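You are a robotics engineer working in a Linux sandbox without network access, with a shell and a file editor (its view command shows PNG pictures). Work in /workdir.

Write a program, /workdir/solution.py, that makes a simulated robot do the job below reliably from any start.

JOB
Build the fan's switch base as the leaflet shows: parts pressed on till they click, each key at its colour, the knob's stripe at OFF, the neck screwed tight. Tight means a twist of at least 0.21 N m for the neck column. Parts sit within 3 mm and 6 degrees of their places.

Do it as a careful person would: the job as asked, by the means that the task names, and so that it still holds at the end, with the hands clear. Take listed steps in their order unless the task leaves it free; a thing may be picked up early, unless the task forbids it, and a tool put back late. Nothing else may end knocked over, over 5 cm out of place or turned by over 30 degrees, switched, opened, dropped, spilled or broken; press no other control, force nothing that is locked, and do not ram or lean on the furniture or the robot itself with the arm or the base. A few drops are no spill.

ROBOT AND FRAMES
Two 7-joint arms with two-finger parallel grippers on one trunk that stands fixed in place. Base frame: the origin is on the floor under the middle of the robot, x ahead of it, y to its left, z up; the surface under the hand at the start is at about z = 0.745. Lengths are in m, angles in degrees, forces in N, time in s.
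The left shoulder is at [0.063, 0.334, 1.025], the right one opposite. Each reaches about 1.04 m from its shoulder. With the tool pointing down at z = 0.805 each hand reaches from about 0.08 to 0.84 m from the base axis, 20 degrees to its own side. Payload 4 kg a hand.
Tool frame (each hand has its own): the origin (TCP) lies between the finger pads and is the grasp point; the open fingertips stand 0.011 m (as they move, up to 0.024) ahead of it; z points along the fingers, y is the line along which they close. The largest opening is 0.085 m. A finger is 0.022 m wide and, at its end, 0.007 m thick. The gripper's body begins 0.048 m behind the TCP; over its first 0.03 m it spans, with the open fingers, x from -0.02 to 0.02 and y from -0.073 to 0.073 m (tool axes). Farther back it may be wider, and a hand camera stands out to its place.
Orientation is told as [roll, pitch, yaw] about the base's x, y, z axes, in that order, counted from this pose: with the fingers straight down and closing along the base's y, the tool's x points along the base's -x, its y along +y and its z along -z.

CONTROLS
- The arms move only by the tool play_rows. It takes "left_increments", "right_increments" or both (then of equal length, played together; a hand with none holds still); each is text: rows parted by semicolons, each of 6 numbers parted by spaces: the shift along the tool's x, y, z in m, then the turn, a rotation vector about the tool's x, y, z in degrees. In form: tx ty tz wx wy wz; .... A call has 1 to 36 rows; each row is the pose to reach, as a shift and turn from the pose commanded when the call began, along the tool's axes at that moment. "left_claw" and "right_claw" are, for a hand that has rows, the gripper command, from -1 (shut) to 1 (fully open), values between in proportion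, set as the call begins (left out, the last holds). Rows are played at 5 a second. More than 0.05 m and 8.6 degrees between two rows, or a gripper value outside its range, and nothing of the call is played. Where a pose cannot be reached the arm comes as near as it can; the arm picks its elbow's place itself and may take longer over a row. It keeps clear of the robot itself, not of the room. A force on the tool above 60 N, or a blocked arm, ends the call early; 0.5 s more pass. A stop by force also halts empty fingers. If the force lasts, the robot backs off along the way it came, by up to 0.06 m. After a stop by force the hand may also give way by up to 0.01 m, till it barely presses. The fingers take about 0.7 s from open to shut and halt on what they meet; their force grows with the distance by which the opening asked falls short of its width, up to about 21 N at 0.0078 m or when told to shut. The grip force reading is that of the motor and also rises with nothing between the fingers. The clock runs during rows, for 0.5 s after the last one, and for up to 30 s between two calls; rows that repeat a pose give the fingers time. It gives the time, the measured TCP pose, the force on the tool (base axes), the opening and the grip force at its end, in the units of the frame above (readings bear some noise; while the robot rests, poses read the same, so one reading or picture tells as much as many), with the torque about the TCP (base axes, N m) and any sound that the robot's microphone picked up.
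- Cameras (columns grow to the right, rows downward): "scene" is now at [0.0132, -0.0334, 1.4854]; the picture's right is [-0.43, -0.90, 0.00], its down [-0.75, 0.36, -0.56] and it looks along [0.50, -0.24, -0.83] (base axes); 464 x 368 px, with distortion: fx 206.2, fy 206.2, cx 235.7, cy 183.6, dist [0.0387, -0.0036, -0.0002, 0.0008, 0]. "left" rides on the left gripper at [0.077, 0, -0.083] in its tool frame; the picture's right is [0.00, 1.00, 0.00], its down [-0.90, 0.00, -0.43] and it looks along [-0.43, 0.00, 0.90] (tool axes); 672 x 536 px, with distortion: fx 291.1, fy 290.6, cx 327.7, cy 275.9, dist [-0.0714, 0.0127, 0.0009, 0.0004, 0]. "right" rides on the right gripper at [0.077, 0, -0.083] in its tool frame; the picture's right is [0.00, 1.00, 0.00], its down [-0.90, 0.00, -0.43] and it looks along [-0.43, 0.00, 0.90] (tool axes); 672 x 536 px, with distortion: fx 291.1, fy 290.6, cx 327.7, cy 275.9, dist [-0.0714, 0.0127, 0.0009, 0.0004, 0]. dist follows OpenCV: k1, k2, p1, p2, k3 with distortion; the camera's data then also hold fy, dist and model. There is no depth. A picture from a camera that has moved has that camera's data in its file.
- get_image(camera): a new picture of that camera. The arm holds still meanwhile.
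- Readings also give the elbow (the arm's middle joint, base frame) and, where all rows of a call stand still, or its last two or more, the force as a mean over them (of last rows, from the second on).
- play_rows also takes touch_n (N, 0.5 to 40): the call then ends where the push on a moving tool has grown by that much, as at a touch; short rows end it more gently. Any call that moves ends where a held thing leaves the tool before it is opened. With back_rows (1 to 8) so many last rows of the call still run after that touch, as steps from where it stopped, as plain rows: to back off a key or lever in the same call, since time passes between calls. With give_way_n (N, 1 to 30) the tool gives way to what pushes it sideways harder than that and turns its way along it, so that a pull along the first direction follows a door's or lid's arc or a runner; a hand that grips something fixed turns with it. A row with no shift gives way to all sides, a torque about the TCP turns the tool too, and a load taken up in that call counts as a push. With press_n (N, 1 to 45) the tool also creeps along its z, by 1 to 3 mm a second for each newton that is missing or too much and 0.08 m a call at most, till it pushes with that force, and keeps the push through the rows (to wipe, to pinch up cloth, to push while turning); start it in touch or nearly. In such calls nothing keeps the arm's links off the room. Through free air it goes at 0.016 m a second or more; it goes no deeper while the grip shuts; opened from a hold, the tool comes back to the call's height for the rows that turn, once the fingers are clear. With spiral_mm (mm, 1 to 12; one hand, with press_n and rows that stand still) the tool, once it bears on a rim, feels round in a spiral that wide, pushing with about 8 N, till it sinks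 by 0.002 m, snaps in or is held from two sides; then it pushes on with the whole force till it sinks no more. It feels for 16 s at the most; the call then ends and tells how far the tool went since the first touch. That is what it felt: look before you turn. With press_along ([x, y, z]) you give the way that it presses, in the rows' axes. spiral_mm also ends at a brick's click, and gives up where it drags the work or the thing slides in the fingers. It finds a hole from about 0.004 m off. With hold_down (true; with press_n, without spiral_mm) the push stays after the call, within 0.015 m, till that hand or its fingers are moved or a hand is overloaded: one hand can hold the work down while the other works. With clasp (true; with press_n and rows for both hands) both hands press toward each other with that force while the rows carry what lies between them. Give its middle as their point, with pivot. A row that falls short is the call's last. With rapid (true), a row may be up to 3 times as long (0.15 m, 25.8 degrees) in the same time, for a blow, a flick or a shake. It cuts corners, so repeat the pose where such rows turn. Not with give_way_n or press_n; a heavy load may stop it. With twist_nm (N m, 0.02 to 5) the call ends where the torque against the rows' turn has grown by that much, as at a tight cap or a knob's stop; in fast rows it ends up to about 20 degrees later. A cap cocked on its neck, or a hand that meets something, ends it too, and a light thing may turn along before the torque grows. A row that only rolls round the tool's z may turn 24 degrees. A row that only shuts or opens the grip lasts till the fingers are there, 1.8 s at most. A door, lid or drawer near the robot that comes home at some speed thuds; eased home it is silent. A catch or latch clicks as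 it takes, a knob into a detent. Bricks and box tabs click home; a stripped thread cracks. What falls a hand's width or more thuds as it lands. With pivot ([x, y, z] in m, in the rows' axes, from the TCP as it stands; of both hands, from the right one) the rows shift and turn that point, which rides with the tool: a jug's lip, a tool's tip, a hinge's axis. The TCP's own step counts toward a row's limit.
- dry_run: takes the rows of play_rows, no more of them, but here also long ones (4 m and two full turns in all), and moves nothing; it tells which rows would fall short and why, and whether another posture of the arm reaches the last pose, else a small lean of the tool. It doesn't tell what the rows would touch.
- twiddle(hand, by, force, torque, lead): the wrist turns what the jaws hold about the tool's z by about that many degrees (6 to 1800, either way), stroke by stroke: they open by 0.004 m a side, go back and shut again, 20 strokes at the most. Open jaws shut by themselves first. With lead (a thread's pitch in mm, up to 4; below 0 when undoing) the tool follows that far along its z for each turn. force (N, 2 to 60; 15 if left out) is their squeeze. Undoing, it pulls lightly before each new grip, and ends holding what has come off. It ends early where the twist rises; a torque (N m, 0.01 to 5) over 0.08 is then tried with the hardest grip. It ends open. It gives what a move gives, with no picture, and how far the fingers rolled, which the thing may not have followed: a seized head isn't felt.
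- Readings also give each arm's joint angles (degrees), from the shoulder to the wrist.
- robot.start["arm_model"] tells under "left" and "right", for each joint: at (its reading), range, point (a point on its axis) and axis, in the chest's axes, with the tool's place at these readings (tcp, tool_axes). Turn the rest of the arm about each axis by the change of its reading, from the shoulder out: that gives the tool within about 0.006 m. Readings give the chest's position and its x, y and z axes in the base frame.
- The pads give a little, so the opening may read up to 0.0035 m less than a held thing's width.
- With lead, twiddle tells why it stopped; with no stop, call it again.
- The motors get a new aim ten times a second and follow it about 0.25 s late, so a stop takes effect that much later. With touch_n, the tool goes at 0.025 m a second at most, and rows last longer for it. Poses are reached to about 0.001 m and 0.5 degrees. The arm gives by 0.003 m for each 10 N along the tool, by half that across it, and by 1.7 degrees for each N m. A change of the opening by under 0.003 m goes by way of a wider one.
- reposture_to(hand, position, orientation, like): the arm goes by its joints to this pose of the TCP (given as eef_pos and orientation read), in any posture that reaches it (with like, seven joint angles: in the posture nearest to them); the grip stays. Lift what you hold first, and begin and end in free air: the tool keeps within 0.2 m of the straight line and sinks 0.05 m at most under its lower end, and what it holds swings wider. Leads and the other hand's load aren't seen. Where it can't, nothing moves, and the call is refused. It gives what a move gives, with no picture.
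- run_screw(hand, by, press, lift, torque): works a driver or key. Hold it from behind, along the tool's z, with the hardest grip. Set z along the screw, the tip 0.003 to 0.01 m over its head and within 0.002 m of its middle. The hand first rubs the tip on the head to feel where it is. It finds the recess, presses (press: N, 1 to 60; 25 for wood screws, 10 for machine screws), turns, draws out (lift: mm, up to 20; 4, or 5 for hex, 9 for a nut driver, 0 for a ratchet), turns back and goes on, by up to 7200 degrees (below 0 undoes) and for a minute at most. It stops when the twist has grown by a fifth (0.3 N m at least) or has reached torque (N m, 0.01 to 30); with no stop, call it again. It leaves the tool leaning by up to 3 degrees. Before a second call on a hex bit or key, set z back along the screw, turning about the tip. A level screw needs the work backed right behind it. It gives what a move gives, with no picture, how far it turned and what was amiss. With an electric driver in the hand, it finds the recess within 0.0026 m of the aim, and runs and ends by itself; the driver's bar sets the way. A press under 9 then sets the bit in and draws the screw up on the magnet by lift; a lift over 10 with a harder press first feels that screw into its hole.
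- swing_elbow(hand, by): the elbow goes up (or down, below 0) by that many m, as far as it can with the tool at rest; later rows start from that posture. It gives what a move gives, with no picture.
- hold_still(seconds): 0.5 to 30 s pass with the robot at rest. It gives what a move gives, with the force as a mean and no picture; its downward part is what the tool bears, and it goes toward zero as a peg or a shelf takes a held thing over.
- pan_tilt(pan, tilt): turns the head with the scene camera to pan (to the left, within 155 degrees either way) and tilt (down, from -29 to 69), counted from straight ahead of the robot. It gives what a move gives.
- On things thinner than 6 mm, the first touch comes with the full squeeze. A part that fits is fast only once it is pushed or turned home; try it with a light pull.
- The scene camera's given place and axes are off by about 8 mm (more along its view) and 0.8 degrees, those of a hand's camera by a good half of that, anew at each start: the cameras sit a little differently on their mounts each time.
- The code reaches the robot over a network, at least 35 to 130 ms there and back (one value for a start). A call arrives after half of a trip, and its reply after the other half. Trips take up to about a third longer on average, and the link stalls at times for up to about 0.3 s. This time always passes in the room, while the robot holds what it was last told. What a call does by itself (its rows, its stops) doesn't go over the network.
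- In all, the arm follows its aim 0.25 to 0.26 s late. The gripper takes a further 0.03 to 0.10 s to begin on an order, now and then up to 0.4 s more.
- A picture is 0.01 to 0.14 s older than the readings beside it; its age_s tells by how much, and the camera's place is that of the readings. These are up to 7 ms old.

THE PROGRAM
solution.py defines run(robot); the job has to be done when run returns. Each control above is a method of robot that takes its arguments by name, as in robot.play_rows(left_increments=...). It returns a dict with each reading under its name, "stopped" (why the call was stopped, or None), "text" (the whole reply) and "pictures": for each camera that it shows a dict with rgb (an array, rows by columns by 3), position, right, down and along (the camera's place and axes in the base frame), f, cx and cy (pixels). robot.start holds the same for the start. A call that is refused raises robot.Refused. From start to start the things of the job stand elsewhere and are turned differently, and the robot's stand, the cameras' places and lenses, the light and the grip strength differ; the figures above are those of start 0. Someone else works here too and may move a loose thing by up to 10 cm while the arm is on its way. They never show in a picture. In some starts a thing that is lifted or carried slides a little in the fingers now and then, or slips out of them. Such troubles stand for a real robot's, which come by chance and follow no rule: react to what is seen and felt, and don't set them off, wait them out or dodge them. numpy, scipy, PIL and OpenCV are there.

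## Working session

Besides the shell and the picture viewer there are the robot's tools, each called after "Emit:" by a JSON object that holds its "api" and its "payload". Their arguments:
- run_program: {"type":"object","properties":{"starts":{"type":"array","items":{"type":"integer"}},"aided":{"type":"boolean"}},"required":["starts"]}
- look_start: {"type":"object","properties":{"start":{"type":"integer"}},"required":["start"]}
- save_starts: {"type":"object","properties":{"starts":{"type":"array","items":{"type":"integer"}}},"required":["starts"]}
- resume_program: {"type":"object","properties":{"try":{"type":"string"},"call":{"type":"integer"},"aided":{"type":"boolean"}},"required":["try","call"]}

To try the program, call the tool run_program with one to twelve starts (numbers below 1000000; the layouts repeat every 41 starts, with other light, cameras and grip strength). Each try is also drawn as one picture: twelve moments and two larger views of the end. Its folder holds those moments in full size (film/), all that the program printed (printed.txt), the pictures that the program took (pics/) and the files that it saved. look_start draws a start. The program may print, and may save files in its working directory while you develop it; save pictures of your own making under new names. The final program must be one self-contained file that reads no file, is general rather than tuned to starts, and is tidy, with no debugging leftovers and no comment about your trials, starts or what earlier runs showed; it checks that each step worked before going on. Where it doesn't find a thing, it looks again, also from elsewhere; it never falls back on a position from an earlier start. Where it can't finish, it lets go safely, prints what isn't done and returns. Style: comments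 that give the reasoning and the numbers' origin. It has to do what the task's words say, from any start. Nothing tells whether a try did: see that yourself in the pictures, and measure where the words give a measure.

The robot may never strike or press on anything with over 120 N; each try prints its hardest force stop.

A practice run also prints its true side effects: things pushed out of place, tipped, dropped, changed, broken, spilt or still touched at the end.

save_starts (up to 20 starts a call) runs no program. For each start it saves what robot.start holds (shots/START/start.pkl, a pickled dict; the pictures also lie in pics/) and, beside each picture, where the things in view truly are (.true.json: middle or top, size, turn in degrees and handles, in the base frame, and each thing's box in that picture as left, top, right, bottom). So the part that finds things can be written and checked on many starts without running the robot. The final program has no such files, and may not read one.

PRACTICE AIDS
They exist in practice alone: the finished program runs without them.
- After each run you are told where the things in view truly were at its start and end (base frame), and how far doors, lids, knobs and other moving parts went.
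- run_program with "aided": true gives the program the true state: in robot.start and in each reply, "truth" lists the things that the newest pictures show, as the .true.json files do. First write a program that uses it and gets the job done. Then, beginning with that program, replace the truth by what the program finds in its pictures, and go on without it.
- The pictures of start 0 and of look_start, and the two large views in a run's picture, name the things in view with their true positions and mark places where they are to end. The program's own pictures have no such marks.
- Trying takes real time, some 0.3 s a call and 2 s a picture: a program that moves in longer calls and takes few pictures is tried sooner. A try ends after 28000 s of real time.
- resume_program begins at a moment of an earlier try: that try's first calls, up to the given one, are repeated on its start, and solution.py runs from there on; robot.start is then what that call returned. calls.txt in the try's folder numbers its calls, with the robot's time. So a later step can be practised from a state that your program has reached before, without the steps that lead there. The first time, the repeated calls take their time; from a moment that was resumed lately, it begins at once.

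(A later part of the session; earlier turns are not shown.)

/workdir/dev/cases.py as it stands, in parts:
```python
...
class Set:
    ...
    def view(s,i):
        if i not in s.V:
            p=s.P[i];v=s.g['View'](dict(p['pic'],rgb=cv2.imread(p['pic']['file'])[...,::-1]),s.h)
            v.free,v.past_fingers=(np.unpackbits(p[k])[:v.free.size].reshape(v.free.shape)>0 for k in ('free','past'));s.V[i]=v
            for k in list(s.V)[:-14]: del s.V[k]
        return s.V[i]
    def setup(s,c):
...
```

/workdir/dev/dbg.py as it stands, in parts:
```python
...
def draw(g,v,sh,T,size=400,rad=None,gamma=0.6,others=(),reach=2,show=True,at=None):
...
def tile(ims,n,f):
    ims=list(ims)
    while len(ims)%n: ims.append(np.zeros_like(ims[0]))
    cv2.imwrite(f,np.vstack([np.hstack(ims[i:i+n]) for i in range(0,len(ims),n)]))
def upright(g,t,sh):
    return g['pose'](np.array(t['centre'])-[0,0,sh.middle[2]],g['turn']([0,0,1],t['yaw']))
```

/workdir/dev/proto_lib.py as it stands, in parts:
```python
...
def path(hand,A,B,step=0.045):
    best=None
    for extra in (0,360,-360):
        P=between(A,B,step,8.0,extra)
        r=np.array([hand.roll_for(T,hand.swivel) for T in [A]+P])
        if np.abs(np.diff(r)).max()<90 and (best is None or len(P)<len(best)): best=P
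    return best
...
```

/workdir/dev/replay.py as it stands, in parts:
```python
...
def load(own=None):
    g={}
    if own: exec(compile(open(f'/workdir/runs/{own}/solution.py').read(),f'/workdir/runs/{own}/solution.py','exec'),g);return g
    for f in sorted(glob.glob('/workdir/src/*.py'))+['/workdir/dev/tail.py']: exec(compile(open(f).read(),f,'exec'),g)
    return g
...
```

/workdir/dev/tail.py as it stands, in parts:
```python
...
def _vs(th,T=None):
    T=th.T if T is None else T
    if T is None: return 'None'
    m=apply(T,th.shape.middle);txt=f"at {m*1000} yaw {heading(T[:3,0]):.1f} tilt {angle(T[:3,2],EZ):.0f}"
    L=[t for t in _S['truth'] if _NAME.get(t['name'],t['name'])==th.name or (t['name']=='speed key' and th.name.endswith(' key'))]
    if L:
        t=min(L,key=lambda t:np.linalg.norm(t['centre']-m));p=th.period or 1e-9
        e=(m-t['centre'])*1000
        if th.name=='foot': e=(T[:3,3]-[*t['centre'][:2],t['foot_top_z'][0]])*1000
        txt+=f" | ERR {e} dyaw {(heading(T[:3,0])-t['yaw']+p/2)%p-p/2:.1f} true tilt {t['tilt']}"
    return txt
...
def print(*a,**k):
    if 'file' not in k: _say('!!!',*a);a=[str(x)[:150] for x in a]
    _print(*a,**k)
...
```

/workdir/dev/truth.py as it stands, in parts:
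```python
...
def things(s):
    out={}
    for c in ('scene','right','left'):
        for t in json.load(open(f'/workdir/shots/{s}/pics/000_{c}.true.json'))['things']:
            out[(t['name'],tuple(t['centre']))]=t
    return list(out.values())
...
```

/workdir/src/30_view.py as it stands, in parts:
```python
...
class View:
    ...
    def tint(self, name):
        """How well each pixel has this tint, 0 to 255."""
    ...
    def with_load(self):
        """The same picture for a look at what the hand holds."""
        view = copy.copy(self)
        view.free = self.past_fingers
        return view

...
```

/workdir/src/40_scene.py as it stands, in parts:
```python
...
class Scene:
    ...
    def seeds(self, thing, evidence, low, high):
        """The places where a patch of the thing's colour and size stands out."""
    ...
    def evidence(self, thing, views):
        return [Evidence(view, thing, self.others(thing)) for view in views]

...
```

```bash
cd /workdir; sed -n '36,600p' runs/019_start33/steps.txt | grep -v "picture" | sed 's/ q6,7=[^ ]*//; s/true tilt/tt/; s/play_ //' | cut -c1-170 | sed -n '151,400p' | grep -v "search"
```

```text
114   206 === timer
114   206  -- take
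115   209   x7 {'claw': 1.0} p=[586.3 -89.5 865.5] F=[ 0.2 -0.1  0.5] w=85.0 sw=1  
116   209    spot timer same=True at [ 606.  -136.5  774.2] yaw -87.3 tilt 0 | ERR [-0.   0.5  0.2] dyaw -0.3 tt 0
116   209    grasp SEAT w=40 open=56 lean=0 skew=0 cost=1.8 tip=[ 1.  -0.   8.5] room=25.7
117   211   x6 {'claw': 0.3176470588235294} p=[ 605.6 -137.4  827. ] F=[-0.4 -0.5 -0.1] w=56.4 sw=1  
118   211    spot timer same=True at [ 605.8 -136.5  774.3] yaw -87.2 tilt 0 | ERR [-0.2  0.5  0.3] dyaw -0.2 tt 0
119   215   x12 {'touch_n': 4} p=[ 605.1 -136.9  786.4] F=[-0.4  0.1 -0.2] w=56.4 sw=0  
120   217   x1 {'claw': -1.0} p=[ 605.5 -136.4  786.8] F=[-0.5 -0.2  1.1] w=39.8 sw=0  
121   218   x4  p=[ 604.9 -136.8  811. ] F=[ 0.   0.3 -1.3] w=39.8 sw=0  
121   218  -- seat
122   222   x13  p=[ 633.4 -332.6  811.9] F=[ 0.   0.1 -2. ] w=39.8 sw=0  
123   222    hold ok=True moved [ 2.6  0.  -1.1] [0.  0.7 0. ] share 0.54 at [ 633.4 -334.4  801.6] yaw -89.9 tilt 1 | ERR [ 0.4 -1.4  1.6] dyaw 0.1 tt 0
123   222    foot share 0.47 at [ 612.6 -280.   785. ] yaw -90.1 tilt 0 | ERR [-0.4 -0.  -0. ] dyaw -0.1 tt 0
124   224   x5 {'touch_n': 2.5} p=[ 633.3 -330.6  805.8] F=[0.7 0.  0. ] w=39.8 sw=1  
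125   225   x9 {'touch_n': 2.5} p=[ 633.3 -331.8  804.4] F=[-1.  -2.7 -0.6] w=39.8 sw=0 TOUCH row 3  
126   232   x4 {'press_n': 8, 'spiral_mm': 3} p=[ 633.9 -331.9  800.1] F=[-0.1 -1.5 -0.4] w=39.8 sw=1 stopped in row 4 (right hand): it sank and bears again, or is held f
127   233   x6 {'touch_n': 2.5} p=[ 633.8 -331.9  800.1] F=[ 0.1 -1.4  0.6] w=39.8 sw=1 TOUCH row 3  
128   240   x4 {'press_n': 8, 'spiral_mm': 3} p=[ 633.9 -331.4  797.9] F=[0.3 0.3 0.2] w=39.8 sw=1 stopped in row 4 (right hand): it sank and bears again, or is held from
128   240    sink True off [ 1.3 -1.   3.4]
128   240  -- finish
128   240    push True
129   241   x1 {'claw': 0.26588235294117646} p=[ 633.8 -331.4  797.9] F=[ 1.  -0.4  0.4] w=53.7 sw=1  
130   242   x5  p=[ 634.3 -331.5  840.7] F=[-0.3  0.3  0.2] w=53.7 sw=-0  
131   242    foot share 0.53 at [ 613.  -279.8  785. ] yaw -89.9 tilt 0 | ERR [-0.   0.2 -0. ] dyaw 0.1 tt 0
131   242    inspect ok apart 1.1 at [ 633.5 -330.9  784.2] yaw -90.1 tilt 0 | ERR [-0.5  1.1 -1.8] dyaw -0.1 tt 1
131   242 === panel
131   242  -- take
132   245   x5 {'claw': 1.0} p=[ 627.5 -421.9  910.3] F=[1.1 0.4 0.3] w=84.7 sw=-3  
133   245    spot panel same=True at [ 660.8 -495.4  764.5] yaw -90.0 tilt 0 | ERR [-0.2 -0.4  0.5] dyaw 0.0 tt 0
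133   245    grasp SEAT w=38 open=54 lean=0 skew=0 cost=0.5 tip=[ 0.  40.  10.9] room=30.0
134   248   x6 {'claw': 0.2705882352941176} p=[ 700.4 -495.7  820. ] F=[ 1.3 -0.5 -0.2] w=54.0 sw=1  
135   248    spot panel same=True at [ 660.9 -495.2  764.5] yaw -90.0 tilt 0 | ERR [-0.1 -0.2  0.5] dyaw -0.0 tt 0
136   251   x8 {'touch_n': 4} p=[ 701.1 -494.8  787.8] F=[-0.5  0.1 -0.2] w=54.0 sw=-1  
137   252   x1 {'claw': -1.0} p=[ 701.3 -495.2  787.8] F=[-0.1  0.4 -1. ] w=37.6 sw=-0  
138   254   x4  p=[ 701.  -494.6  812.9] F=[-0.4 -0.4 -0.6] w=37.6 sw=1  
138   254  -- seat
139   257   x13  p=[ 522.8 -280.5  853.6] F=[-0.1 -0.4 -0.3] w=37.6 sw=1  
140   257    hold ok=True moved [-0.7  0.  -1.4] [-0.   0.2  0. ] share 0.73 at [ 482.7 -279.9  831.2] yaw -90.0 tilt 0 | ERR [-0.3  0.1  0.2] dyaw 0.0 tt 0
140   257    foot share 0.60 at [ 613.  -279.8  785. ] yaw -90.0 tilt 0 | ERR [ 0.   0.2 -0. ] dyaw 0.0 tt 0
141   260   x8  p=[ 653.5 -279.3  850.4] F=[-0.5  0.1 -1.6] w=37.6 sw=1  
142   261   x3 {'touch_n': 2.5} p=[ 653.6 -279.5  847.7] F=[-0.7 -0.5 -0.8] w=37.6 sw=-0  
143   265   x19 {'touch_n': 2.5} p=[ 653.5 -280.9  817.8] F=[-0.3 -0.9 -0.1] w=37.6 sw=0 TOUCH row 18 
143   265    sink True off [ 0.4 -0.3  1. ]
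143   265  -- finish
144   268   x10 {'touch_n': 12} p=[ 653.5 -280.8  817.8] F=[-0.2  0.5 -0.7] w=37.6 sw=0 TOUCH row 8  
144   268    push False
145   269   x1 {'claw': 0.21411764705882352} p=[ 653.6 -280.9  817.9] F=[-0.2 -0.8 -0.1] w=52.2 sw=0  
146   270   x4  p=[ 653.5 -281.   847.3] F=[ 0.4  0.3 -0.1] w=52.2 sw=-0  
147   270    foot share 0.76 at [ 613.1 -280.1  785. ] yaw -90.1 tilt 0 | ERR [ 0.1 -0.1 -0. ] dyaw -0.1 tt 0
147   270    inspect ok apart 0.1 at [ 613.1 -280.1  794.5] yaw -90.1 tilt 0 | ERR [ 0.1 -0.1  0.5] dyaw -0.1 tt 0
147   270 === neck
147   270  -- take
148   274   x10 {'claw': 1.0} p=[557.3  -8.7 879.7] F=[-0.8 -0.7  0.1] w=84.9 sw=-6  
149   274    spot neck same=True at [578.8 -67.9 796. ] yaw 0.8 tilt 0 | ERR [-0.2  0.1  0. ] dyaw -0.0 tt 0
149   274    grasp SEAT w=30 open=46 lean=0 skew=0 cost=0.1 tip=[ 0.  0. 33.] room=30.0
150   277   x5 {'claw': 0.08235294117647052} p=[578.5 -68.4 872.8] F=[ 0.5  0.6 -0.1] w=46.3 sw=-4  
151   277    spot neck same=True at [578.9 -67.9 796. ] yaw 0.8 tilt 0 | ERR [-0.1  0.1  0. ] dyaw 0.0 tt 0
152   281   x17 {'touch_n': 4} p=[579.6 -67.3 811.4] F=[-0.3 -0.5 -0.1] w=46.3 sw=-5  
153   282   x1 {'claw': -1.0} p=[579.6 -67.  811.9] F=[ 0.5  0.6 -0.3] w=30.1 sw=-5  
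154   284   x4  p=[579.3 -68.2 836.4] F=[ 0.  -0.2 -0.6] w=30.1 sw=-5  
154   284  -- seat
155   287   x10  p=[ 652.5 -280.6  884.2] F=[ 0.1 -0.6  0. ] w=30.1 sw=-11  
156   287    hold ok=True moved [1.  0.  0.6] [0. 0. 0.] share 0.43 at [ 651.8 -281.3  868.3] yaw -29.8 tilt 0 | ERR [-0.2 -0.3 -0.7] dyaw -0.0 tt 0
156   287    foot share 0.78 at [ 613.2 -280.2  785. ] yaw -90.2 tilt 0 | ERR [ 0.2 -0.2 -0. ] dyaw -0.2 tt 0
157   289   x4 {'touch_n': 2.5} p=[ 653.7 -280.2  879.1] F=[-0.2  0.1 -0.8] w=30.1 sw=-10  
158   291   x12 {'touch_n': 2.5} p=[ 653.8 -279.1  869.1] F=[ 0.   0.2 -0.1] w=30.1 sw=-10 TOUCH row 6  
158   291    sink True off [-0.1  0.5  6.2]
158   291  -- finish
158   291  -- screw
159   351   twidd x1 {'by': 1700, 'force': 30, 'torque': 0.26, 'lead': 1.5} p=[ 653.  -279.7  866.2] F=[ 0.3  0.5 -0.2] w=44.2 sw=-29  {'fingers rolled': 760.0}
160   418   twidd x1 {'by': 1700, 'force': 30, 'torque': 0.26, 'lead': 1.5} p=[ 652.8 -279.2  865.7] F=[ 1.1  0.3 -0.1] w=44.2 sw=-13 the twist at the wrist rose to the t
161   420   x7  p=[ 653.2 -280.3  930.6] F=[-0.4  0.7 -0.6] w=44.2 sw=-13  
162   420    foot share 0.75 at [ 613.6 -280.3  785. ] yaw -90.3 tilt 0 | ERR [ 0.6 -0.3 -0. ] dyaw -0.3 tt 0
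162   420    inspect ok apart 0.6 at [ 653.2 -280.2  847. ] yaw -30.7 tilt 0 | ERR [ 0.2 -0.2 -0. ] dyaw 0.0 tt 0
162   420  -- read_key_places
163   424   x7 {'claw': 1.0} p=[ 529.5 -209.1  866.7] F=[-0.5 -0.5  0. ] w=85.1 sw=-14  
164   424    foot share 0.63 at [ 613.4 -280.2  821.5] yaw -90.2 tilt 0 | ERR [ 0.4 -0.2 -0. ] dyaw -0.2 tt 0
164   424 === white key
164   424  -- take
165   426   x7 {'claw': 1.0} p=[ 377.8 -328.3  821.1] F=[ 0.1  0.1 -0.8] w=85.1 sw=-14  
166   426    spot white key same=True at [ 379.2 -408.4  752. ] yaw 15.3 tilt 0 | ERR [-0.8 -0.4  0. ] dyaw 0.3 tt 0
166   426    grasp SEAT w=28 open=44 lean=0 skew=0 cost=0.6 tip=[0.  0.  2.5] room=30.0
167   430   x12 {'claw': 0.0352941176470587} p=[ 379.7 -408.1  802.1] F=[-0.1 -0.6  0.7] w=44.4 sw=-16  
168   430    spot white key same=True at [ 379.1 -408.3  753.4] yaw 15.1 tilt 3 | ERR [-0.9 -0.3  1.4] dyaw 0.1 tt 0
169   433   x8 {'touch_n': 4} p=[ 379.2 -407.2  774. ] F=[ 0.5  0.2 -1. ] w=44.4 sw=-17  
170   434   x1 {'claw': -1.0} p=[ 379.3 -406.8  774.4] F=[-0.5 -0.2  0.4] w=28.2 sw=-17  
171   435   x4  p=[ 379.5 -407.1  798.5] F=[ 0.3 -0.5 -0.4] w=28.2 sw=-18  
171   435  -- seat
172   438   x13  p=[ 569.  -266.   843.2] F=[-0.6  0.1  0. ] w=28.2 sw=-10  
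173   438    hold ok=True moved [-2.7  0.   2.6] [-0.   5.1  0. ] share 0.82 at [ 569.  -265.1  820.8] yaw 89.6 tilt 5 | ERR [ 0.  -0.1 -0.2] dyaw -0.4 tt 3
173   438    foot share 0.66 at [ 613.2 -280.2  821.5] yaw -90.3 tilt 0 | ERR [ 0.2 -0.2  0. ] dyaw -0.3 tt 0
174   440   x3  p=[ 569.2 -268.   841.9] F=[ 0.8  0.  -0.2] w=28.2 sw=-10  
175   441   x3 {'touch_n': 2.5} p=[ 569.1 -268.7  838.3] F=[-0.1 -0.1  0.8] w=28.2 sw=-9  
176   443   x9 {'touch_n': 2.5} p=[ 568.6 -268.   829.5] F=[-0.8  0.8  0.8] w=28.2 sw=-9 TOUCH row 7  
176   443    sink True off [0.4 0.5 2.3]
176   443  -- finish
177   446   x10 {'touch_n': 12} p=[ 568.5 -268.4  829.1] F=[-0.3  1.4  1.8] w=28.2 sw=-9 TOUCH row 9  
178   448   x12 {'touch_n': 16} p=[ 568.7 -268.3  828.7] F=[-0.5  1.3  2.7] w=28.2 sw=-9 TOUCH row 10 
178   448    push False
179   450   x1 {'claw': -0.007058823529411784} p=[ 568.7 -268.3  827.4] F=[-0.6  1.1 -0.7] w=42.0 sw=-9  
180   451   x4  p=[ 568.2 -268.6  858.2] F=[-0.3  0.4  1.2] w=42.0 sw=-10  
181   451    foot share 0.65 at [ 613.2 -280.3  821.5] yaw -90.2 tilt 0 | ERR [ 0.2 -0.3  0. ] dyaw -0.2 tt 0
181   451    inspect ok apart 1.6 at [ 568. -264.  805.] yaw 89.9 tilt 0 | ERR [ 0.  1. -1.] dyaw 0.9 tt 0
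181   451  -- press_home
182   453   x3  p=[ 568.9 -265.9  866.8] F=[-0.3  0.2  0.4] w=42.0 sw=-9  
183   455   x4 {'claw': -1.0} p=[ 569.  -266.3  864.5] F=[ 0.3 -0.2  0.4] w=0.0 sw=-9  
184   456   x4  p=[ 568.2 -265.8  841.9] F=[ 0.2  0.3 -0.8] w=0.0 sw=-9  
185   458   x12 {'touch_n': 1.5} p=[ 567.7 -266.   838.1] F=[-0.2 -0.2  0. ] w=0.0 sw=-9 TOUCH row 7  
186   461   x12 {'touch_n': 16} p=[ 567.4 -266.6  836.9] F=[-0.6 -0.9  1.7] w=0.0 sw=-9 TOUCH row 12 {'heard': 'snap'}
186   461    push True
187   462   x4  p=[ 568.1 -266.8  871. ] F=[0.3 0.4 0.3] w=0.0 sw=-10  
187   462 === yellow key
187   462  -- take
188   466   x13 {'claw': 1.0} p=[ 424.5 -594.6  821.7] F=[ 0.3  0.2 -0.2] w=84.9 sw=-9  
189   466    spot yellow key same=True at [ 435.  -673.2  752. ] yaw 132.5 tilt 0 | ERR [-0.  -0.2  0. ] dyaw 0.5 tt 0
189   466    grasp SEAT w=28 open=44 lean=0 skew=0 cost=0.5 tip=[0.  0.  2.5] room=30.0
190   469   x8 {'claw': 0.0352941176470587} p=[ 434.  -673.3  801. ] F=[-0.2  0.3  0.4] w=44.5 sw=1  
191   469    spot yellow key same=True at [ 434.9 -673.1  752. ] yaw 132.1 tilt 0 | ERR [-0.1 -0.1  0. ] dyaw 0.1 tt 0
192   472   x8 {'touch_n': 4} p=[ 435.  -672.7  770.3] F=[-0.9  0.2 -0.5] w=44.5 sw=1  
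193   473   x1 {'claw': -1.0} p=[ 435.  -672.8  770.5] F=[0.3 0.1 0.3] w=28.1 sw=1  
194   474   x4  p=[ 434.9 -672.3  796.3] F=[-0.1 -0.4 -0.5] w=28.1 sw=1  
194   474  -- seat
195   478   x15  p=[ 568.5 -294.6  841.6] F=[ 0.4  2.1 -0.1] w=28.1 sw=-7  
196   478    hold ok=True moved [-0.2 -0.   0.3] [-0.  -2.6  0. ] share 0.68 at [ 568.4 -293.5  821.4] yaw 89.9 tilt 2 | ERR [-0.6  1.5 -1.6] dyaw -0.1 tt 0
196   478    foot share 0.58 at [ 613.3 -280.4  821.5] yaw -90.1 tilt 0 | ERR [ 0.3 -0.4  0. ] dyaw -0.1 tt 0
197   480   x3 {'touch_n': 2.5} p=[ 568.  -295.   837.7] F=[ 0.4 -0.5 -0.3] w=28.1 sw=-9  
198   482   x10 {'touch_n': 2.5} p=[ 568.9 -295.6  830.9] F=[-0.2  0.5  0.9] w=28.1 sw=-9 TOUCH row 5  
199   487   x4 {'press_n': 8, 'spiral_mm': 3} p=[ 567.8 -292.9  825. ] F=[-0.1 -1.4  2.7] w=28.1 sw=-9 stopped in row 4 (right hand): it sank and bears again, or is held 
199   487    sink True off [-0.5  2.1 -0.2]
199   487  -- finish
200   489   x10 {'touch_n': 12} p=[ 568.3 -293.   823.8] F=[-0.3 -0.6  0.5] w=28.1 sw=-9 TOUCH row 7  {'heard': 'snap'}
200   489    push True
201   490   x1 {'claw': -0.009411764705882453} p=[ 569.2 -293.2  823.6] F=[ 0.7 -0.1  0.7] w=42.1 sw=-9  
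202   491   x4  p=[ 569.  -293.4  854.5] F=[ 0.3 -0.2 -0.4] w=42.1 sw=-9  
203   491    foot share 0.69 at [ 613.  -280.3  821.5] yaw -90.2 tilt 0 | ERR [ 0.  -0.3  0. ] dyaw -0.2 tt 0
203   491    inspect ok apart 0.7 at [ 567.8 -294.   805. ] yaw 89.9 tilt 0 | ERR [-0.2 -0.  -0. ] dyaw -0.1 tt 0
203   491 === red key
203   491  -- take
204   495   x9 {'claw': 1.0} p=[ 545.1 -536.6  830.9] F=[ 0.4 -0.1 -0.9] w=84.6 sw=-12  
205   495    spot red key same=True at [ 556. -615.  761.] yaw 69.5 tilt 0 | ERR [ 0. -0. -0.] dyaw 0.5 tt 0
205   495    grasp SEAT w=28 open=44 lean=0 skew=0 cost=0.2 tip=[0.  0.  2.5] room=30.0
206   498   x6 {'claw': 0.0352941176470587} p=[ 556.3 -615.7  810.7] F=[ 0.6 -0.8  0.4] w=43.9 sw=-11  
207   498    spot red key same=True at [ 556.  -614.9  761. ] yaw 69.5 tilt 0 | ERR [0.  0.1 0. ] dyaw 0.5 tt 0
208   500   x8 {'touch_n': 4} p=[ 556.8 -614.6  780.9] F=[ 0.  -0.2 -0.2] w=43.9 sw=-11  
209   502   x1 {'claw': -1.0} p=[ 557.  -614.8  781.1] F=[-0.6  0.  -0.1] w=27.9 sw=-11  
210   503   x4  p=[ 555.6 -614.2  806.1] F=[ 0.1 -0.3 -0.3] w=27.9 sw=-12  
210   503  -- seat
211   506   x13  p=[ 569.6 -235.9  842.5] F=[ 0.1 -0.3  0.5] w=27.9 sw=-6  
212   506    hold ok=True moved [0.4 0.  0.2] [0. 0. 0.] share 0.57 at [ 569.6 -236.3  822.4] yaw 89.8 tilt 0 | ERR [ 0.6  0.7 -0.6] dyaw -0.2 tt 0
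212   506    foot share 0.66 at [ 613.2 -279.9  821.5] yaw -90.3 tilt 0 | ERR [0.2 0.1 0. ] dyaw -0.3 tt 0
213   509   x4 {'touch_n': 1.5} p=[ 569.1 -236.4  837.7] F=[ 0.2 -0.7 -0.8] w=27.9 sw=-8  
214   511   x19 {'touch_n': 1.5} p=[ 568.3 -235.9  830.7] F=[-0.6 -0.1  0.1] w=27.9 sw=-7 TOUCH row 10 
215   518   x4 {'press_n': 4, 'spiral_mm': 3} p=[ 567.3 -236.2  826. ] F=[0.4 1.1 0.8] w=27.9 sw=-7 stopped in row 4 (right hand): it sank and bears again, or is held fro
215   518    sink True off [-1.1 -0.5  0.9]
215   518  -- finish
216   519   x1 {'claw': -0.014117647058823568} p=[ 567.3 -236.2  826. ] F=[ 1.2  0.2 -0.1] w=42.1 sw=-7  
217   521   x4  p=[ 566.6 -236.8  855.8] F=[ 0.2 -0.2  0.4] w=42.1 sw=-7  
218   521    foot share 0.64 at [ 612.6 -280.1  821.5] yaw -90.0 tilt 0 | ERR [-0.4 -0.1  0. ] dyaw -0.0 tt 0
218   521    inspect ok apart 1.0 at [ 566.9 -235.9  805. ] yaw 90.0 tilt 0 | ERR [-1.1  1.1 -1. ] dyaw 0.0 tt 0
218   521  -- press_home
219   525   x15  p=[ 568.8 -265.7  862.7] F=[-0.3 -0.3  0.3] w=42.1 sw=8  
220   527   x4 {'claw': 0.19999999999999973} p=[ 568.3 -265.9  861.4] F=[ 0.  -0.2  0. ] w=51.3 sw=8  
221   528   x4  p=[ 567.6 -265.7  840.2] F=[ 0.3 -0.2  0.8] w=51.3 sw=8  
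222   530   x12 {'touch_n': 1.5} p=[ 567.9 -265.2  834.2] F=[-0.1  0.3  1.4] w=51.3 sw=8 TOUCH row 8  
223   533   x10 {'touch_n': 12} p=[ 568.3 -264.8  833.8] F=[-0.5 -0.1  3.5] w=51.3 sw=8 TOUCH row 8  
224   535   x12 {'touch_n': 16} p=[ 568.5 -264.5  833.7] F=[-1.   0.2  2.4] w=51.3 sw=8 TOUCH row 10 
224   535    push False
225   537   x4  p=[ 568.4 -264.6  867.7] F=[0.3 0.6 0. ] w=51.3 sw=8  
226   537    foot share 0.62 at [ 612.9 -280.4  821.5] yaw -90.0 tilt 0 | ERR [-0.1 -0.4  0. ] dyaw 0.0 tt 0
226   537    inspect ok apart 1.6 at [ 566.5 -236.2  805. ] yaw 90.0 tilt 0 | ERR [-1.5 -0.2 -1. ] dyaw 0.0 tt 0
227   539   x3  p=[ 567.7 -265.9  861.6] F=[-0.7 -0.4  0. ] w=51.3 sw=7  
228   541   x4 {'claw': 0.19999999999999973} p=[ 567.9 -265.6  860.5] F=[1.  0.  0.6] w=51.3 sw=7  
229   542   x4  p=[ 567.  -266.6  839.2] F=[ 0.3  0.1 -0.1] w=51.3 sw=8  
230   544   x12 {'touch_n': 1.5} p=[ 567.1 -266.1  833.8] F=[ 0.   0.5 -0.2] w=51.3 sw=8 TOUCH row 7  
231   547   x12 {'touch_n': 16} p=[ 567.3 -265.3  833.7] F=[-2.2 -1.5  2.3] w=51.3 sw=7 TOUCH row 10 
231   547    push False
232   548   x4  p=[ 567.3 -265.6  866.9] F=[0.  0.5 1.2] w=51.3 sw=7  
233   548    foot share 0.60 at [ 613.2 -280.5  821.5] yaw -90.0 tilt 0 | ERR [ 0.2 -0.5  0. ] dyaw 0.0 tt 0
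233   548    inspect ok apart 1.7 at [ 566.8 -236.2  805. ] yaw 89.5 tilt 0 | ERR [-1.2 -0.2 -1. ] dyaw -0.5 tt 0
234   550   x3  p=[ 568.4 -266.1  861.8] F=[-0.2  0.2 -0.1] w=51.3 sw=7  
235   552   x4 {'claw': 0.19999999999999973} p=[ 568.3 -265.9  860.8] F=[-0.1  0.  -0.9] w=51.3 sw=7  
236   553   x4  p=[ 568.2 -266.2  839.3] F=[0.4 0.5 0.2] w=51.3 sw=7  
237   555   x12 {'touch_n': 1.5} p=[ 567.7 -266.1  833.9] F=[-0.4 -0.1  0.6] w=51.3 sw=7 TOUCH row 8  
238   558   x12 {'touch_n': 16} p=[ 567.9 -266.1  833.7] F=[ 0.  -0.1  3. ] w=51.3 sw=7 TOUCH row 10 
238   558    push False
239   559   x4  p=[ 568.1 -266.6  868.4] F=[-0.2  0.8  0. ] w=51.3 sw=7  
240   559    foot share 0.64 at [ 613.5 -280.4  821.5] yaw -90.0 tilt 0 | ERR [ 0.5 -0.4  0. ] dyaw -0.0 tt 0
240   559    inspect ok apart 1.8 at [ 566.8 -236.3  805. ] yaw 89.9 tilt 0 | ERR [-1.2 -0.3 -1. ] dyaw -0.1 tt 0
240   559 !!! red key: it does not click
240   559  -- back_off
241   562   x5  p=[ 567.4 -264.9  907. ] F=[ 0.4 -0.2  0.6] w=51.3 sw=6  
241   562  -- take
242   564   x5 {'claw': 1.0} p=[ 487.2 -237.1  873. ] F=[-0.4 -0.2 -0.5] w=85.0 sw=3  
243   564    spot red key same=False at [ 584.1 -237.2  765.3] yaw -180.0 tilt 90 | ERR [ 16.1  -1.2 -40.7] dyaw -90.0 tt 0
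243   564 !!! red key: no place to look from
243   564  -- back_off
244   568   x5  p=[ 486.7 -236.6  913.8] F=[-0.2 -0.8  0.1] w=85.0 sw=4  
244   568  -- take
244   568 !!! red key: no place to look from
244   568  -- back_off
245   572   x5  p=[ 488.4 -235.8  952.8] F=[ 0.6 -0.4  0. ] w=85.0 sw=4  
245   572  -- take
245   572 !!! red key: no place to look from
245   572  -- back_off
246   575   x5  p=[ 487.1 -235.9  993.3] F=[ 0.2 -0.1  0.1] w=85.0 sw=4  
246   575  -- take
246   575 !!! red key: no place to look from
246   575  -- back_off
247   579   x5  p=[ 486.7 -236.6 1032.8] F=[ 0.8  0.4 -0.5] w=85.0 sw=3  
247   579  -- take
247   579 !!! red key: no place to look from
247   579  -- back_off
248   582   x5  p=[ 486.  -236.3 1072.8] F=[ 0.3 -0.4 -0.6] w=85.0 sw=3  
248   582  -- take
248   582 !!! red key: no place to look from
248   582  -- back_off
249   586   x5  p=[ 486.4 -236.4 1113.1] F=[0.  0.3 0.4] w=85.0 sw=2  
249   586  -- take
249   586 !!! red key: no place to look from
249   586  -- back_off
250   590   x5  p=[ 486.8 -236.5 1153.2] F=[1.4 0.3 0.3] w=85.0 sw=2  
250   590  -- take
250   590 !!! red key: no place to look from
250   590  -- back_off
251   593   x5  p=[ 487.  -235.7 1192.5] F=[-0.6  0.   0.4] w=85.0 sw=2  
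251   593 !!! Stopped: the red key could not be fitted.
251   593  -- withdraw
252   596   x9 {'claw': 1.0} p=[ 459.8 -455.5 1024. ] F=[ 0.4  1.3 -0.5] w=85.0 sw=-0  
252   596 !!! Not fitted: red key, blue key, knob, lens.
```

```bash
cd /workdir; ls runs/019_start33; head -12 runs/019_start33/calls.txt | cut -c1-200; wc -l runs/019_start33/calls.txt; cat > /tmp/a.py <<'EOF'
import sys;sys.path.insert(0,'/workdir/dev')
from dbg import *
import cases,pickle
g=load();g['_S']['f']=open('/dev/null','w');s=cases.Set(g,'019_start33');c=s.C[-1];S,th,V=s.setup(c)
parts={p.name:p for p in sum(g['make_parts'](),[])}
ims=[]
for i,p in enumerate(s.P):
    if p['load']:
        v=s.view(i).with_load();sh=parts[p['load']].shape;T=p['tool']@p['held']
        ims.append(draw(g,v,sh,T,400,gamma=.7)[::-1,::-1])
tile(ims,5,'/tmp/a.png')
for t in s.P[-2]['truth']: print(t)
for t in [t for p in s.P for t in p['truth'] if 'timer' in t['name'] and 'clock' in t['name']][-12:]: print(t)
EOF
python /tmp/a.py
```

```text
calls.txt
film
film.png
log.pkl
pics
printed.txt
solution.py
steps.txt
1 1.0 s play_rows
2 4.6 s play_rows
3 9.5 s play_rows
4 9.6 s get_image
5 12.0 s play_rows
6 12.1 s get_image
7 14.5 s play_rows
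8 14.6 s get_image
9 16.8 s play_rows
10 16.9 s get_image
11 19.6 s play_rows
12 19.7 s get_image
252 runs/019_start33/calls.txt
{'name': 'iron ballast weight', 'centre': [0.639, -0.234, 0.775], 'size': [0.036, 0.07, 0.022], 'yaw': 90.0, 'tilt': 0, 'foot_top_z': [0.764, 0.786]}
{'name': 'top panel', 'centre': [0.613, -0.28, 0.794], 'size': [0.177, 0.157, 0.021], 'yaw': -90.0, 'tilt': 0, 'foot_top_z': [0.784, 0.805]}
{'name': 'key switch block', 'centre': [0.571, -0.28, 0.785], 'size': [0.116, 0.02, 0.041], 'yaw': -90.0, 'tilt': 0, 'foot_top_z': [0.764, 0.805]}
{'name': 'clockwork timer', 'centre': [0.634, -0.332, 0.786], 'size': [0.048, 0.04, 0.041], 'yaw': -90.0, 'tilt': 0, 'foot_top_z': [0.765, 0.806]}
{'name': 'neck column', 'centre': [0.653, -0.28, 0.847], 'size': [0.032, 0.032, 0.084], 'yaw': 104.0, 'tilt': 0, 'foot_top_z': [0.805, 0.889]}
{'name': 'speed key', 'centre': [0.568, -0.236, 0.806], 'size': [0.023, 0.028, 0.014], 'yaw': -90.0, 'tilt': 0, 'foot_top_z': [0.799, 0.813]}
{'name': 'speed key', 'centre': [0.568, -0.265, 0.805], 'size': [0.023, 0.028, 0.014], 'yaw': 89.0, 'tilt': 0, 'foot_top_z': [0.798, 0.812]}
{'name': 'speed key', 'centre': [0.568, -0.294, 0.805], 'size': [0.023, 0.028, 0.014], 'yaw': -90.0, 'tilt': 0, 'foot_top_z': [0.798, 0.812]}
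{'name': 'speed key', 'centre': [0.532, -0.507, 0.761], 'size': [0.023, 0.028, 0.014], 'yaw': 29.0, 'tilt': 0, 'foot_top_z': [0.754, 0.768]}
{'name': 'timer knob', 'centre': [0.724, -0.212, 0.762], 'size': [0.032, 0.032, 0.017], 'yaw': -17.0, 'tilt': 0, 'foot_top_z': [0.754, 0.771]}
{'name': 'lamp lens', 'centre': [0.724, -0.098, 0.761], 'size': [0.016, 0.016, 0.015], 'yaw': 8.0, 'tilt': 0, 'foot_top_z': [0.754, 0.769]}
{'name': 'desk fan foot', 'centre': [0.613, -0.28, 0.785], 'size': [0.177, 0.157, 0.062], 'yaw': -90.0, 'tilt': 0, 'foot_top_z': [0.754, 0.816]}
{'name': 'switch parts board', 'centre': [0.613, -0.28, 0.749], 'size': [0.72, 0.28, 0.009], 'yaw': -90.0, 'tilt': 0, 'foot_top_z': [0.745, 0.754]}
{'name': 'switch base leaflet', 'centre': [0.873, -0.259, 0.878], 'size': [0.42, 0.193, 0.265], 'yaw': -88.0, 'tilt': 0, 'foot_top_z': [0.745, 1.01]}
{'name': 'yellow t-shirt', 'centre': [0.561, 0.258, 0.777], 'corners': [[0.462, 0.286, 0.765], [0.571, 0.133, 0.75], [0.683, 0.238, 0.755], [0.516, 0.347, 0.789]], 'top_z': 0.837, 'own_corners': [[0.54, 0.315, 0.746], [0.587, 0.265, 0.746], [0.551, 0.152, 0.749], [0.525, 0.23, 0.746]], 'lies_open': 0.18, 'neck': [0.528, 0.243, 0.804]}
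{'name': 'clockwork timer', 'centre': [0.634, -0.332, 0.786], 'size': [0.048, 0.04, 0.041], 'yaw': -90.0, 'tilt': 0, 'foot_top_z': [0.765, 0.806]}
{'name': 'clockwork timer', 'centre': [0.634, -0.332, 0.786], 'size': [0.048, 0.04, 0.041], 'yaw': -90.0, 'tilt': 0, 'foot_top_z': [0.765, 0.806]}
{'name': 'clockwork timer', 'centre': [0.634, -0.332, 0.786], 'size': [0.048, 0.04, 0.041], 'yaw': -90.0, 'tilt': 0, 'foot_top_z': [0.765, 0.806]}
{'name': 'clockwork timer', 'centre': [0.634, -0.332, 0.786], 'size': [0.048, 0.04, 0.041], 'yaw': -90.0, 'tilt': 0, 'foot_top_z': [0.765, 0.806]}
{'name': 'clockwork timer', 'centre': [0.634, -0.332, 0.786], 'size': [0.048, 0.04, 0.041], 'yaw': -90.0, 'tilt': 0, 'foot_top_z': [0.765, 0.806]}
{'name': 'clockwork timer', 'centre': [0.634, -0.332, 0.786], 'size': [0.048, 0.04, 0.041], 'yaw': -90.0, 'tilt': 0, 'foot_top_z': [0.765, 0.806]}
{'name': 'clockwork timer', 'centre': [0.634, -0.332, 0.786], 'size': [0.048, 0.04, 0.041], 'yaw': -90.0, 'tilt': 0, 'foot_top_z': [0.765, 0.806]}
{'name': 'clockwork timer', 'centre': [0.634, -0.332, 0.786], 'size': [0.048, 0.04, 0.041], 'yaw': -90.0, 'tilt': 0, 'foot_top_z': [0.765, 0.806]}
{'name': 'clockwork timer', 'centre': [0.634, -0.332, 0.786], 'size': [0.048, 0.04, 0.041], 'yaw': -90.0, 'tilt': 0, 'foot_top_z': [0.765, 0.806]}
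{'name': 'clockwork timer', 'centre': [0.634, -0.332, 0.786], 'size': [0.048, 0.04, 0.041], 'yaw': -90.0, 'tilt': 0, 'foot_top_z': [0.765, 0.806]}
{'name': 'clockwork timer', 'centre': [0.634, -0.332, 0.786], 'size': [0.048, 0.04, 0.041], 'yaw': -90.0, 'tilt': 0, 'foot_top_z': [0.765, 0.806]}
{'name': 'clockwork timer', 'centre': [0.634, -0.332, 0.786], 'size': [0.048, 0.04, 0.041], 'yaw': -90.0, 'tilt': 0, 'foot_top_z': [0.765, 0.806]}
```

View /tmp/a.png

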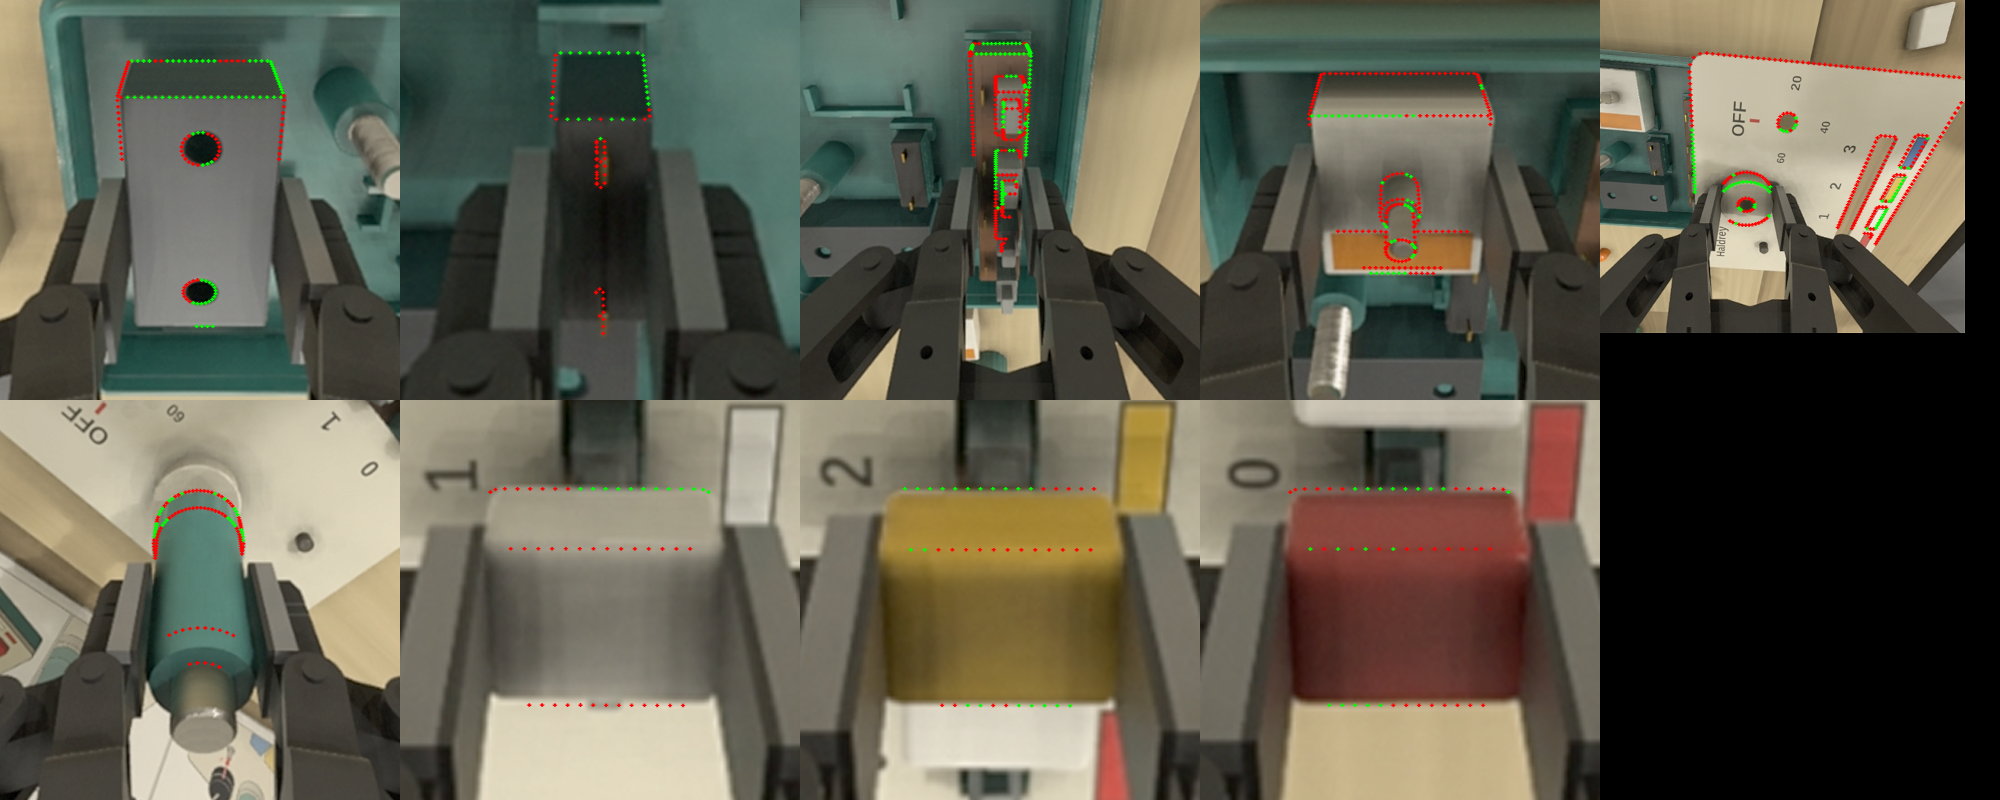

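```bash
cd /workdir; cat > /tmp/a.py <<'EOF'
import sys;sys.path.insert(0,'/workdir/dev')
from dbg import *
import cases,pickle,copy
g=load();g['_S']['f']=open('/dev/null','w');R=[[],[]]
for run in ('019_start39','019_start33'):
    s=cases.Set(g,run);c=s.C[6];S,th,V=s.setup(c);sh=th.shape
    t=[t for i in c['views'] for t in s.P[i]['truth'] if t['name']=='capacitor'][0];T=upright(g,t,sh)
    E=S.evidence(th,V);E=g['nearest'](E,T[:3,3],sh.radius);np.set_printoptions(precision=2)
    print(g['score'](E,T[None]),[g['score']([e],T[None])[0] for e in E]);print(S.seeds(th,S.evidence(th,V),*g['AREA']))
    for e in E[:3]:
        v=e.view;R[0].append(draw(g,v,sh,T,300,0.05,1,show=False))
        w=copy.copy(v);w.rgb=np.dstack([v.tint('dark'),v.tint('wood'),v.tint('shade')]);R[1].append(draw(g,w,sh,T,300,0.05,1,show=False))
tile(sum(R,[]),len(R[0]),'/tmp/a.png')
EOF
python /tmp/a.py
```

```text
[0.63] [np.float64(0.6598714026374435), np.float64(0.58407622380756), np.float64(0.5868608328906855)]
[[ 0.71 -0.05  0.76]
 [ 1.    0.17  0.76]
 [ 0.56 -0.07  0.76]
 [ 1.    0.06  0.76]
 [ 0.99 -0.5   0.76]
 [ 0.99 -0.67  0.76]]
[0.69] [np.float64(0.6945909767702856), np.float64(0.7069811990231883), np.float64(0.7246555830483197), np.float64(0.518599764632821)]
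[[ 0.73 -0.21  0.76]
 [ 1.    0.18  0.76]
 [ 1.    0.06  0.76]
 [ 0.72 -0.3   0.76]
 [ 0.99 -0.48  0.76]
 [ 0.99 -0.69  0.76]]
```

View /tmp/a.png

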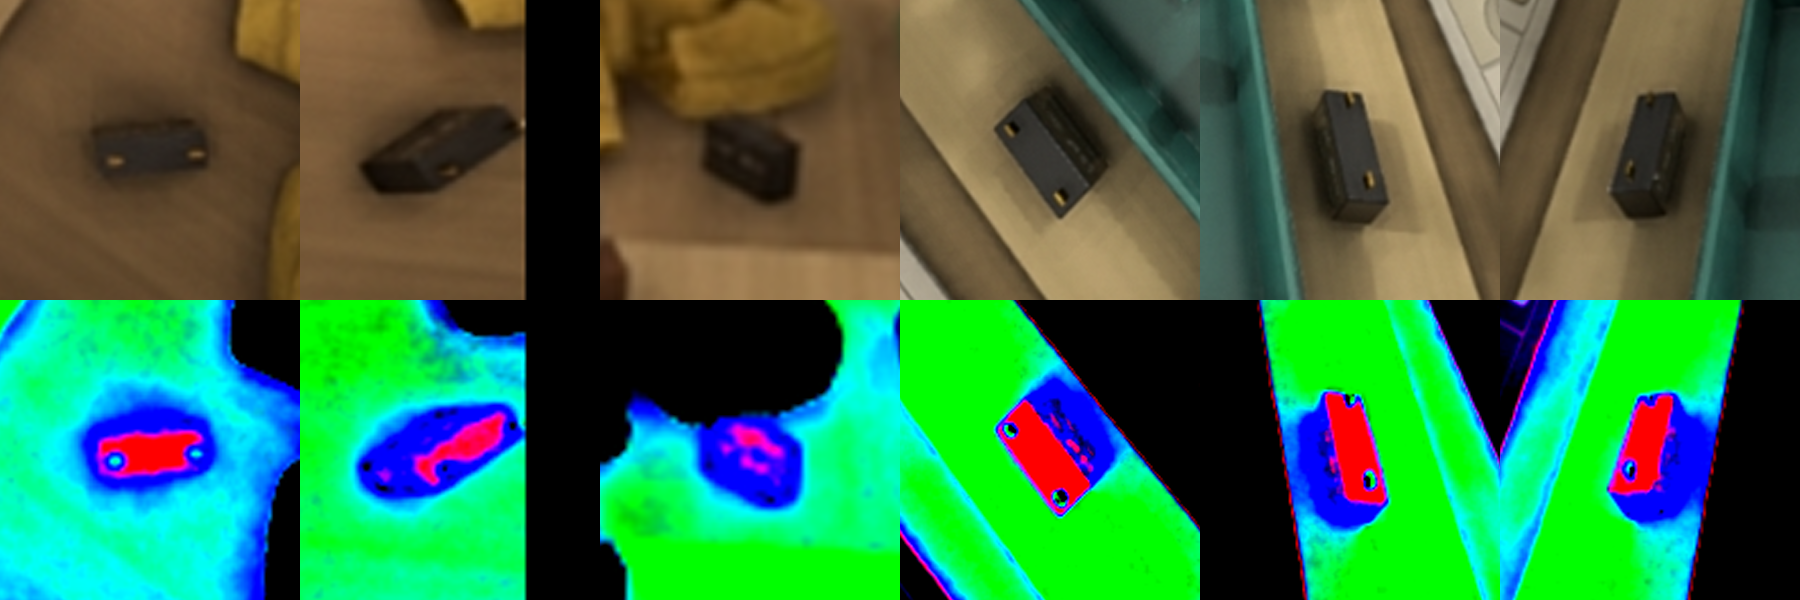

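```bash
cd /workdir/dev; cat > /tmp/b.py <<'EOF'
import sys;sys.path.insert(0,'/workdir/dev')
from truth import *
P=[]
for s in range(41):
    for t in things(s):
        if t['name'] in ('switch parts board','switch base leaflet','desk fan foot') or 'shirt' in t['name'] or 'size' not in t: continue
        P.append((t['centre'],t['name'],s,t['tilt']))
C=np.array([p[0] for p in P]);print(set(p[1] for p in P))
print(C.min(0),C.max(0));d=np.linalg.norm(C[:,:2]-[0.063,-0.334],axis=1)
for i in np.argsort(-d)[:10]: print(P[i],round(d[i],3))
for i in np.argsort(-C[:,0])[:5]: print(P[i])
for i in np.argsort(C[:,0])[:3]: print(P[i])
for i in np.argsort(C[:,1])[:3]: print(P[i])
for i in np.argsort(-C[:,1])[:3]: print(P[i])
EOF
python /tmp/b.py
```

```text
{'lamp lens', 'top panel', 'clockwork timer', 'neck column', 'capacitor', 'iron ballast weight', 'timer knob', 'key switch block', 'speed key'}
[ 0.335 -0.721  0.751] [0.984 0.151 0.796]
([0.984, -0.013, 0.765], 'clockwork timer', 9, 0) 0.975
([0.961, 0.002, 0.765], 'clockwork timer', 30, 0) 0.959
([0.913, 0.064, 0.757], 'capacitor', 12, 0) 0.939
([0.932, 0.019, 0.757], 'capacitor', 22, 0) 0.938
([0.934, -0.084, 0.752], 'lamp lens', 8, 0) 0.906
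([0.904, -0.024, 0.765], 'key switch block', 36, 0) 0.896
([0.882, 0.029, 0.771], 'key switch block', 14, 7) 0.896
([0.884, 0.024, 0.765], 'key switch block', 25, 0) 0.896
([0.862, 0.034, 0.756], 'iron ballast weight', 16, 0) 0.88
([0.864, -0.005, 0.762], 'iron ballast weight', 27, 17) 0.866
([0.984, -0.013, 0.765], 'clockwork timer', 9, 0)
([0.961, 0.002, 0.765], 'clockwork timer', 30, 0)
([0.934, -0.084, 0.752], 'lamp lens', 8, 0)
([0.932, 0.019, 0.757], 'capacitor', 22, 0)
([0.913, 0.064, 0.757], 'capacitor', 12, 0)
([0.335, -0.22, 0.753], 'timer knob', 38, 0)
([0.347, -0.22, 0.787], 'neck column', 29, 0)
([0.357, -0.536, 0.752], 'speed key', 15, 0)
([0.489, -0.721, 0.752], 'speed key', 16, 0)
([0.484, -0.718, 0.752], 'speed key', 31, 0)
([0.668, -0.715, 0.752], 'speed key', 4, 0)
([0.576, 0.151, 0.763], 'neck column', 7, 88)
([0.651, 0.143, 0.757], 'capacitor', 39, 0)
([0.672, 0.143, 0.76], 'neck column', 25, 93)
```

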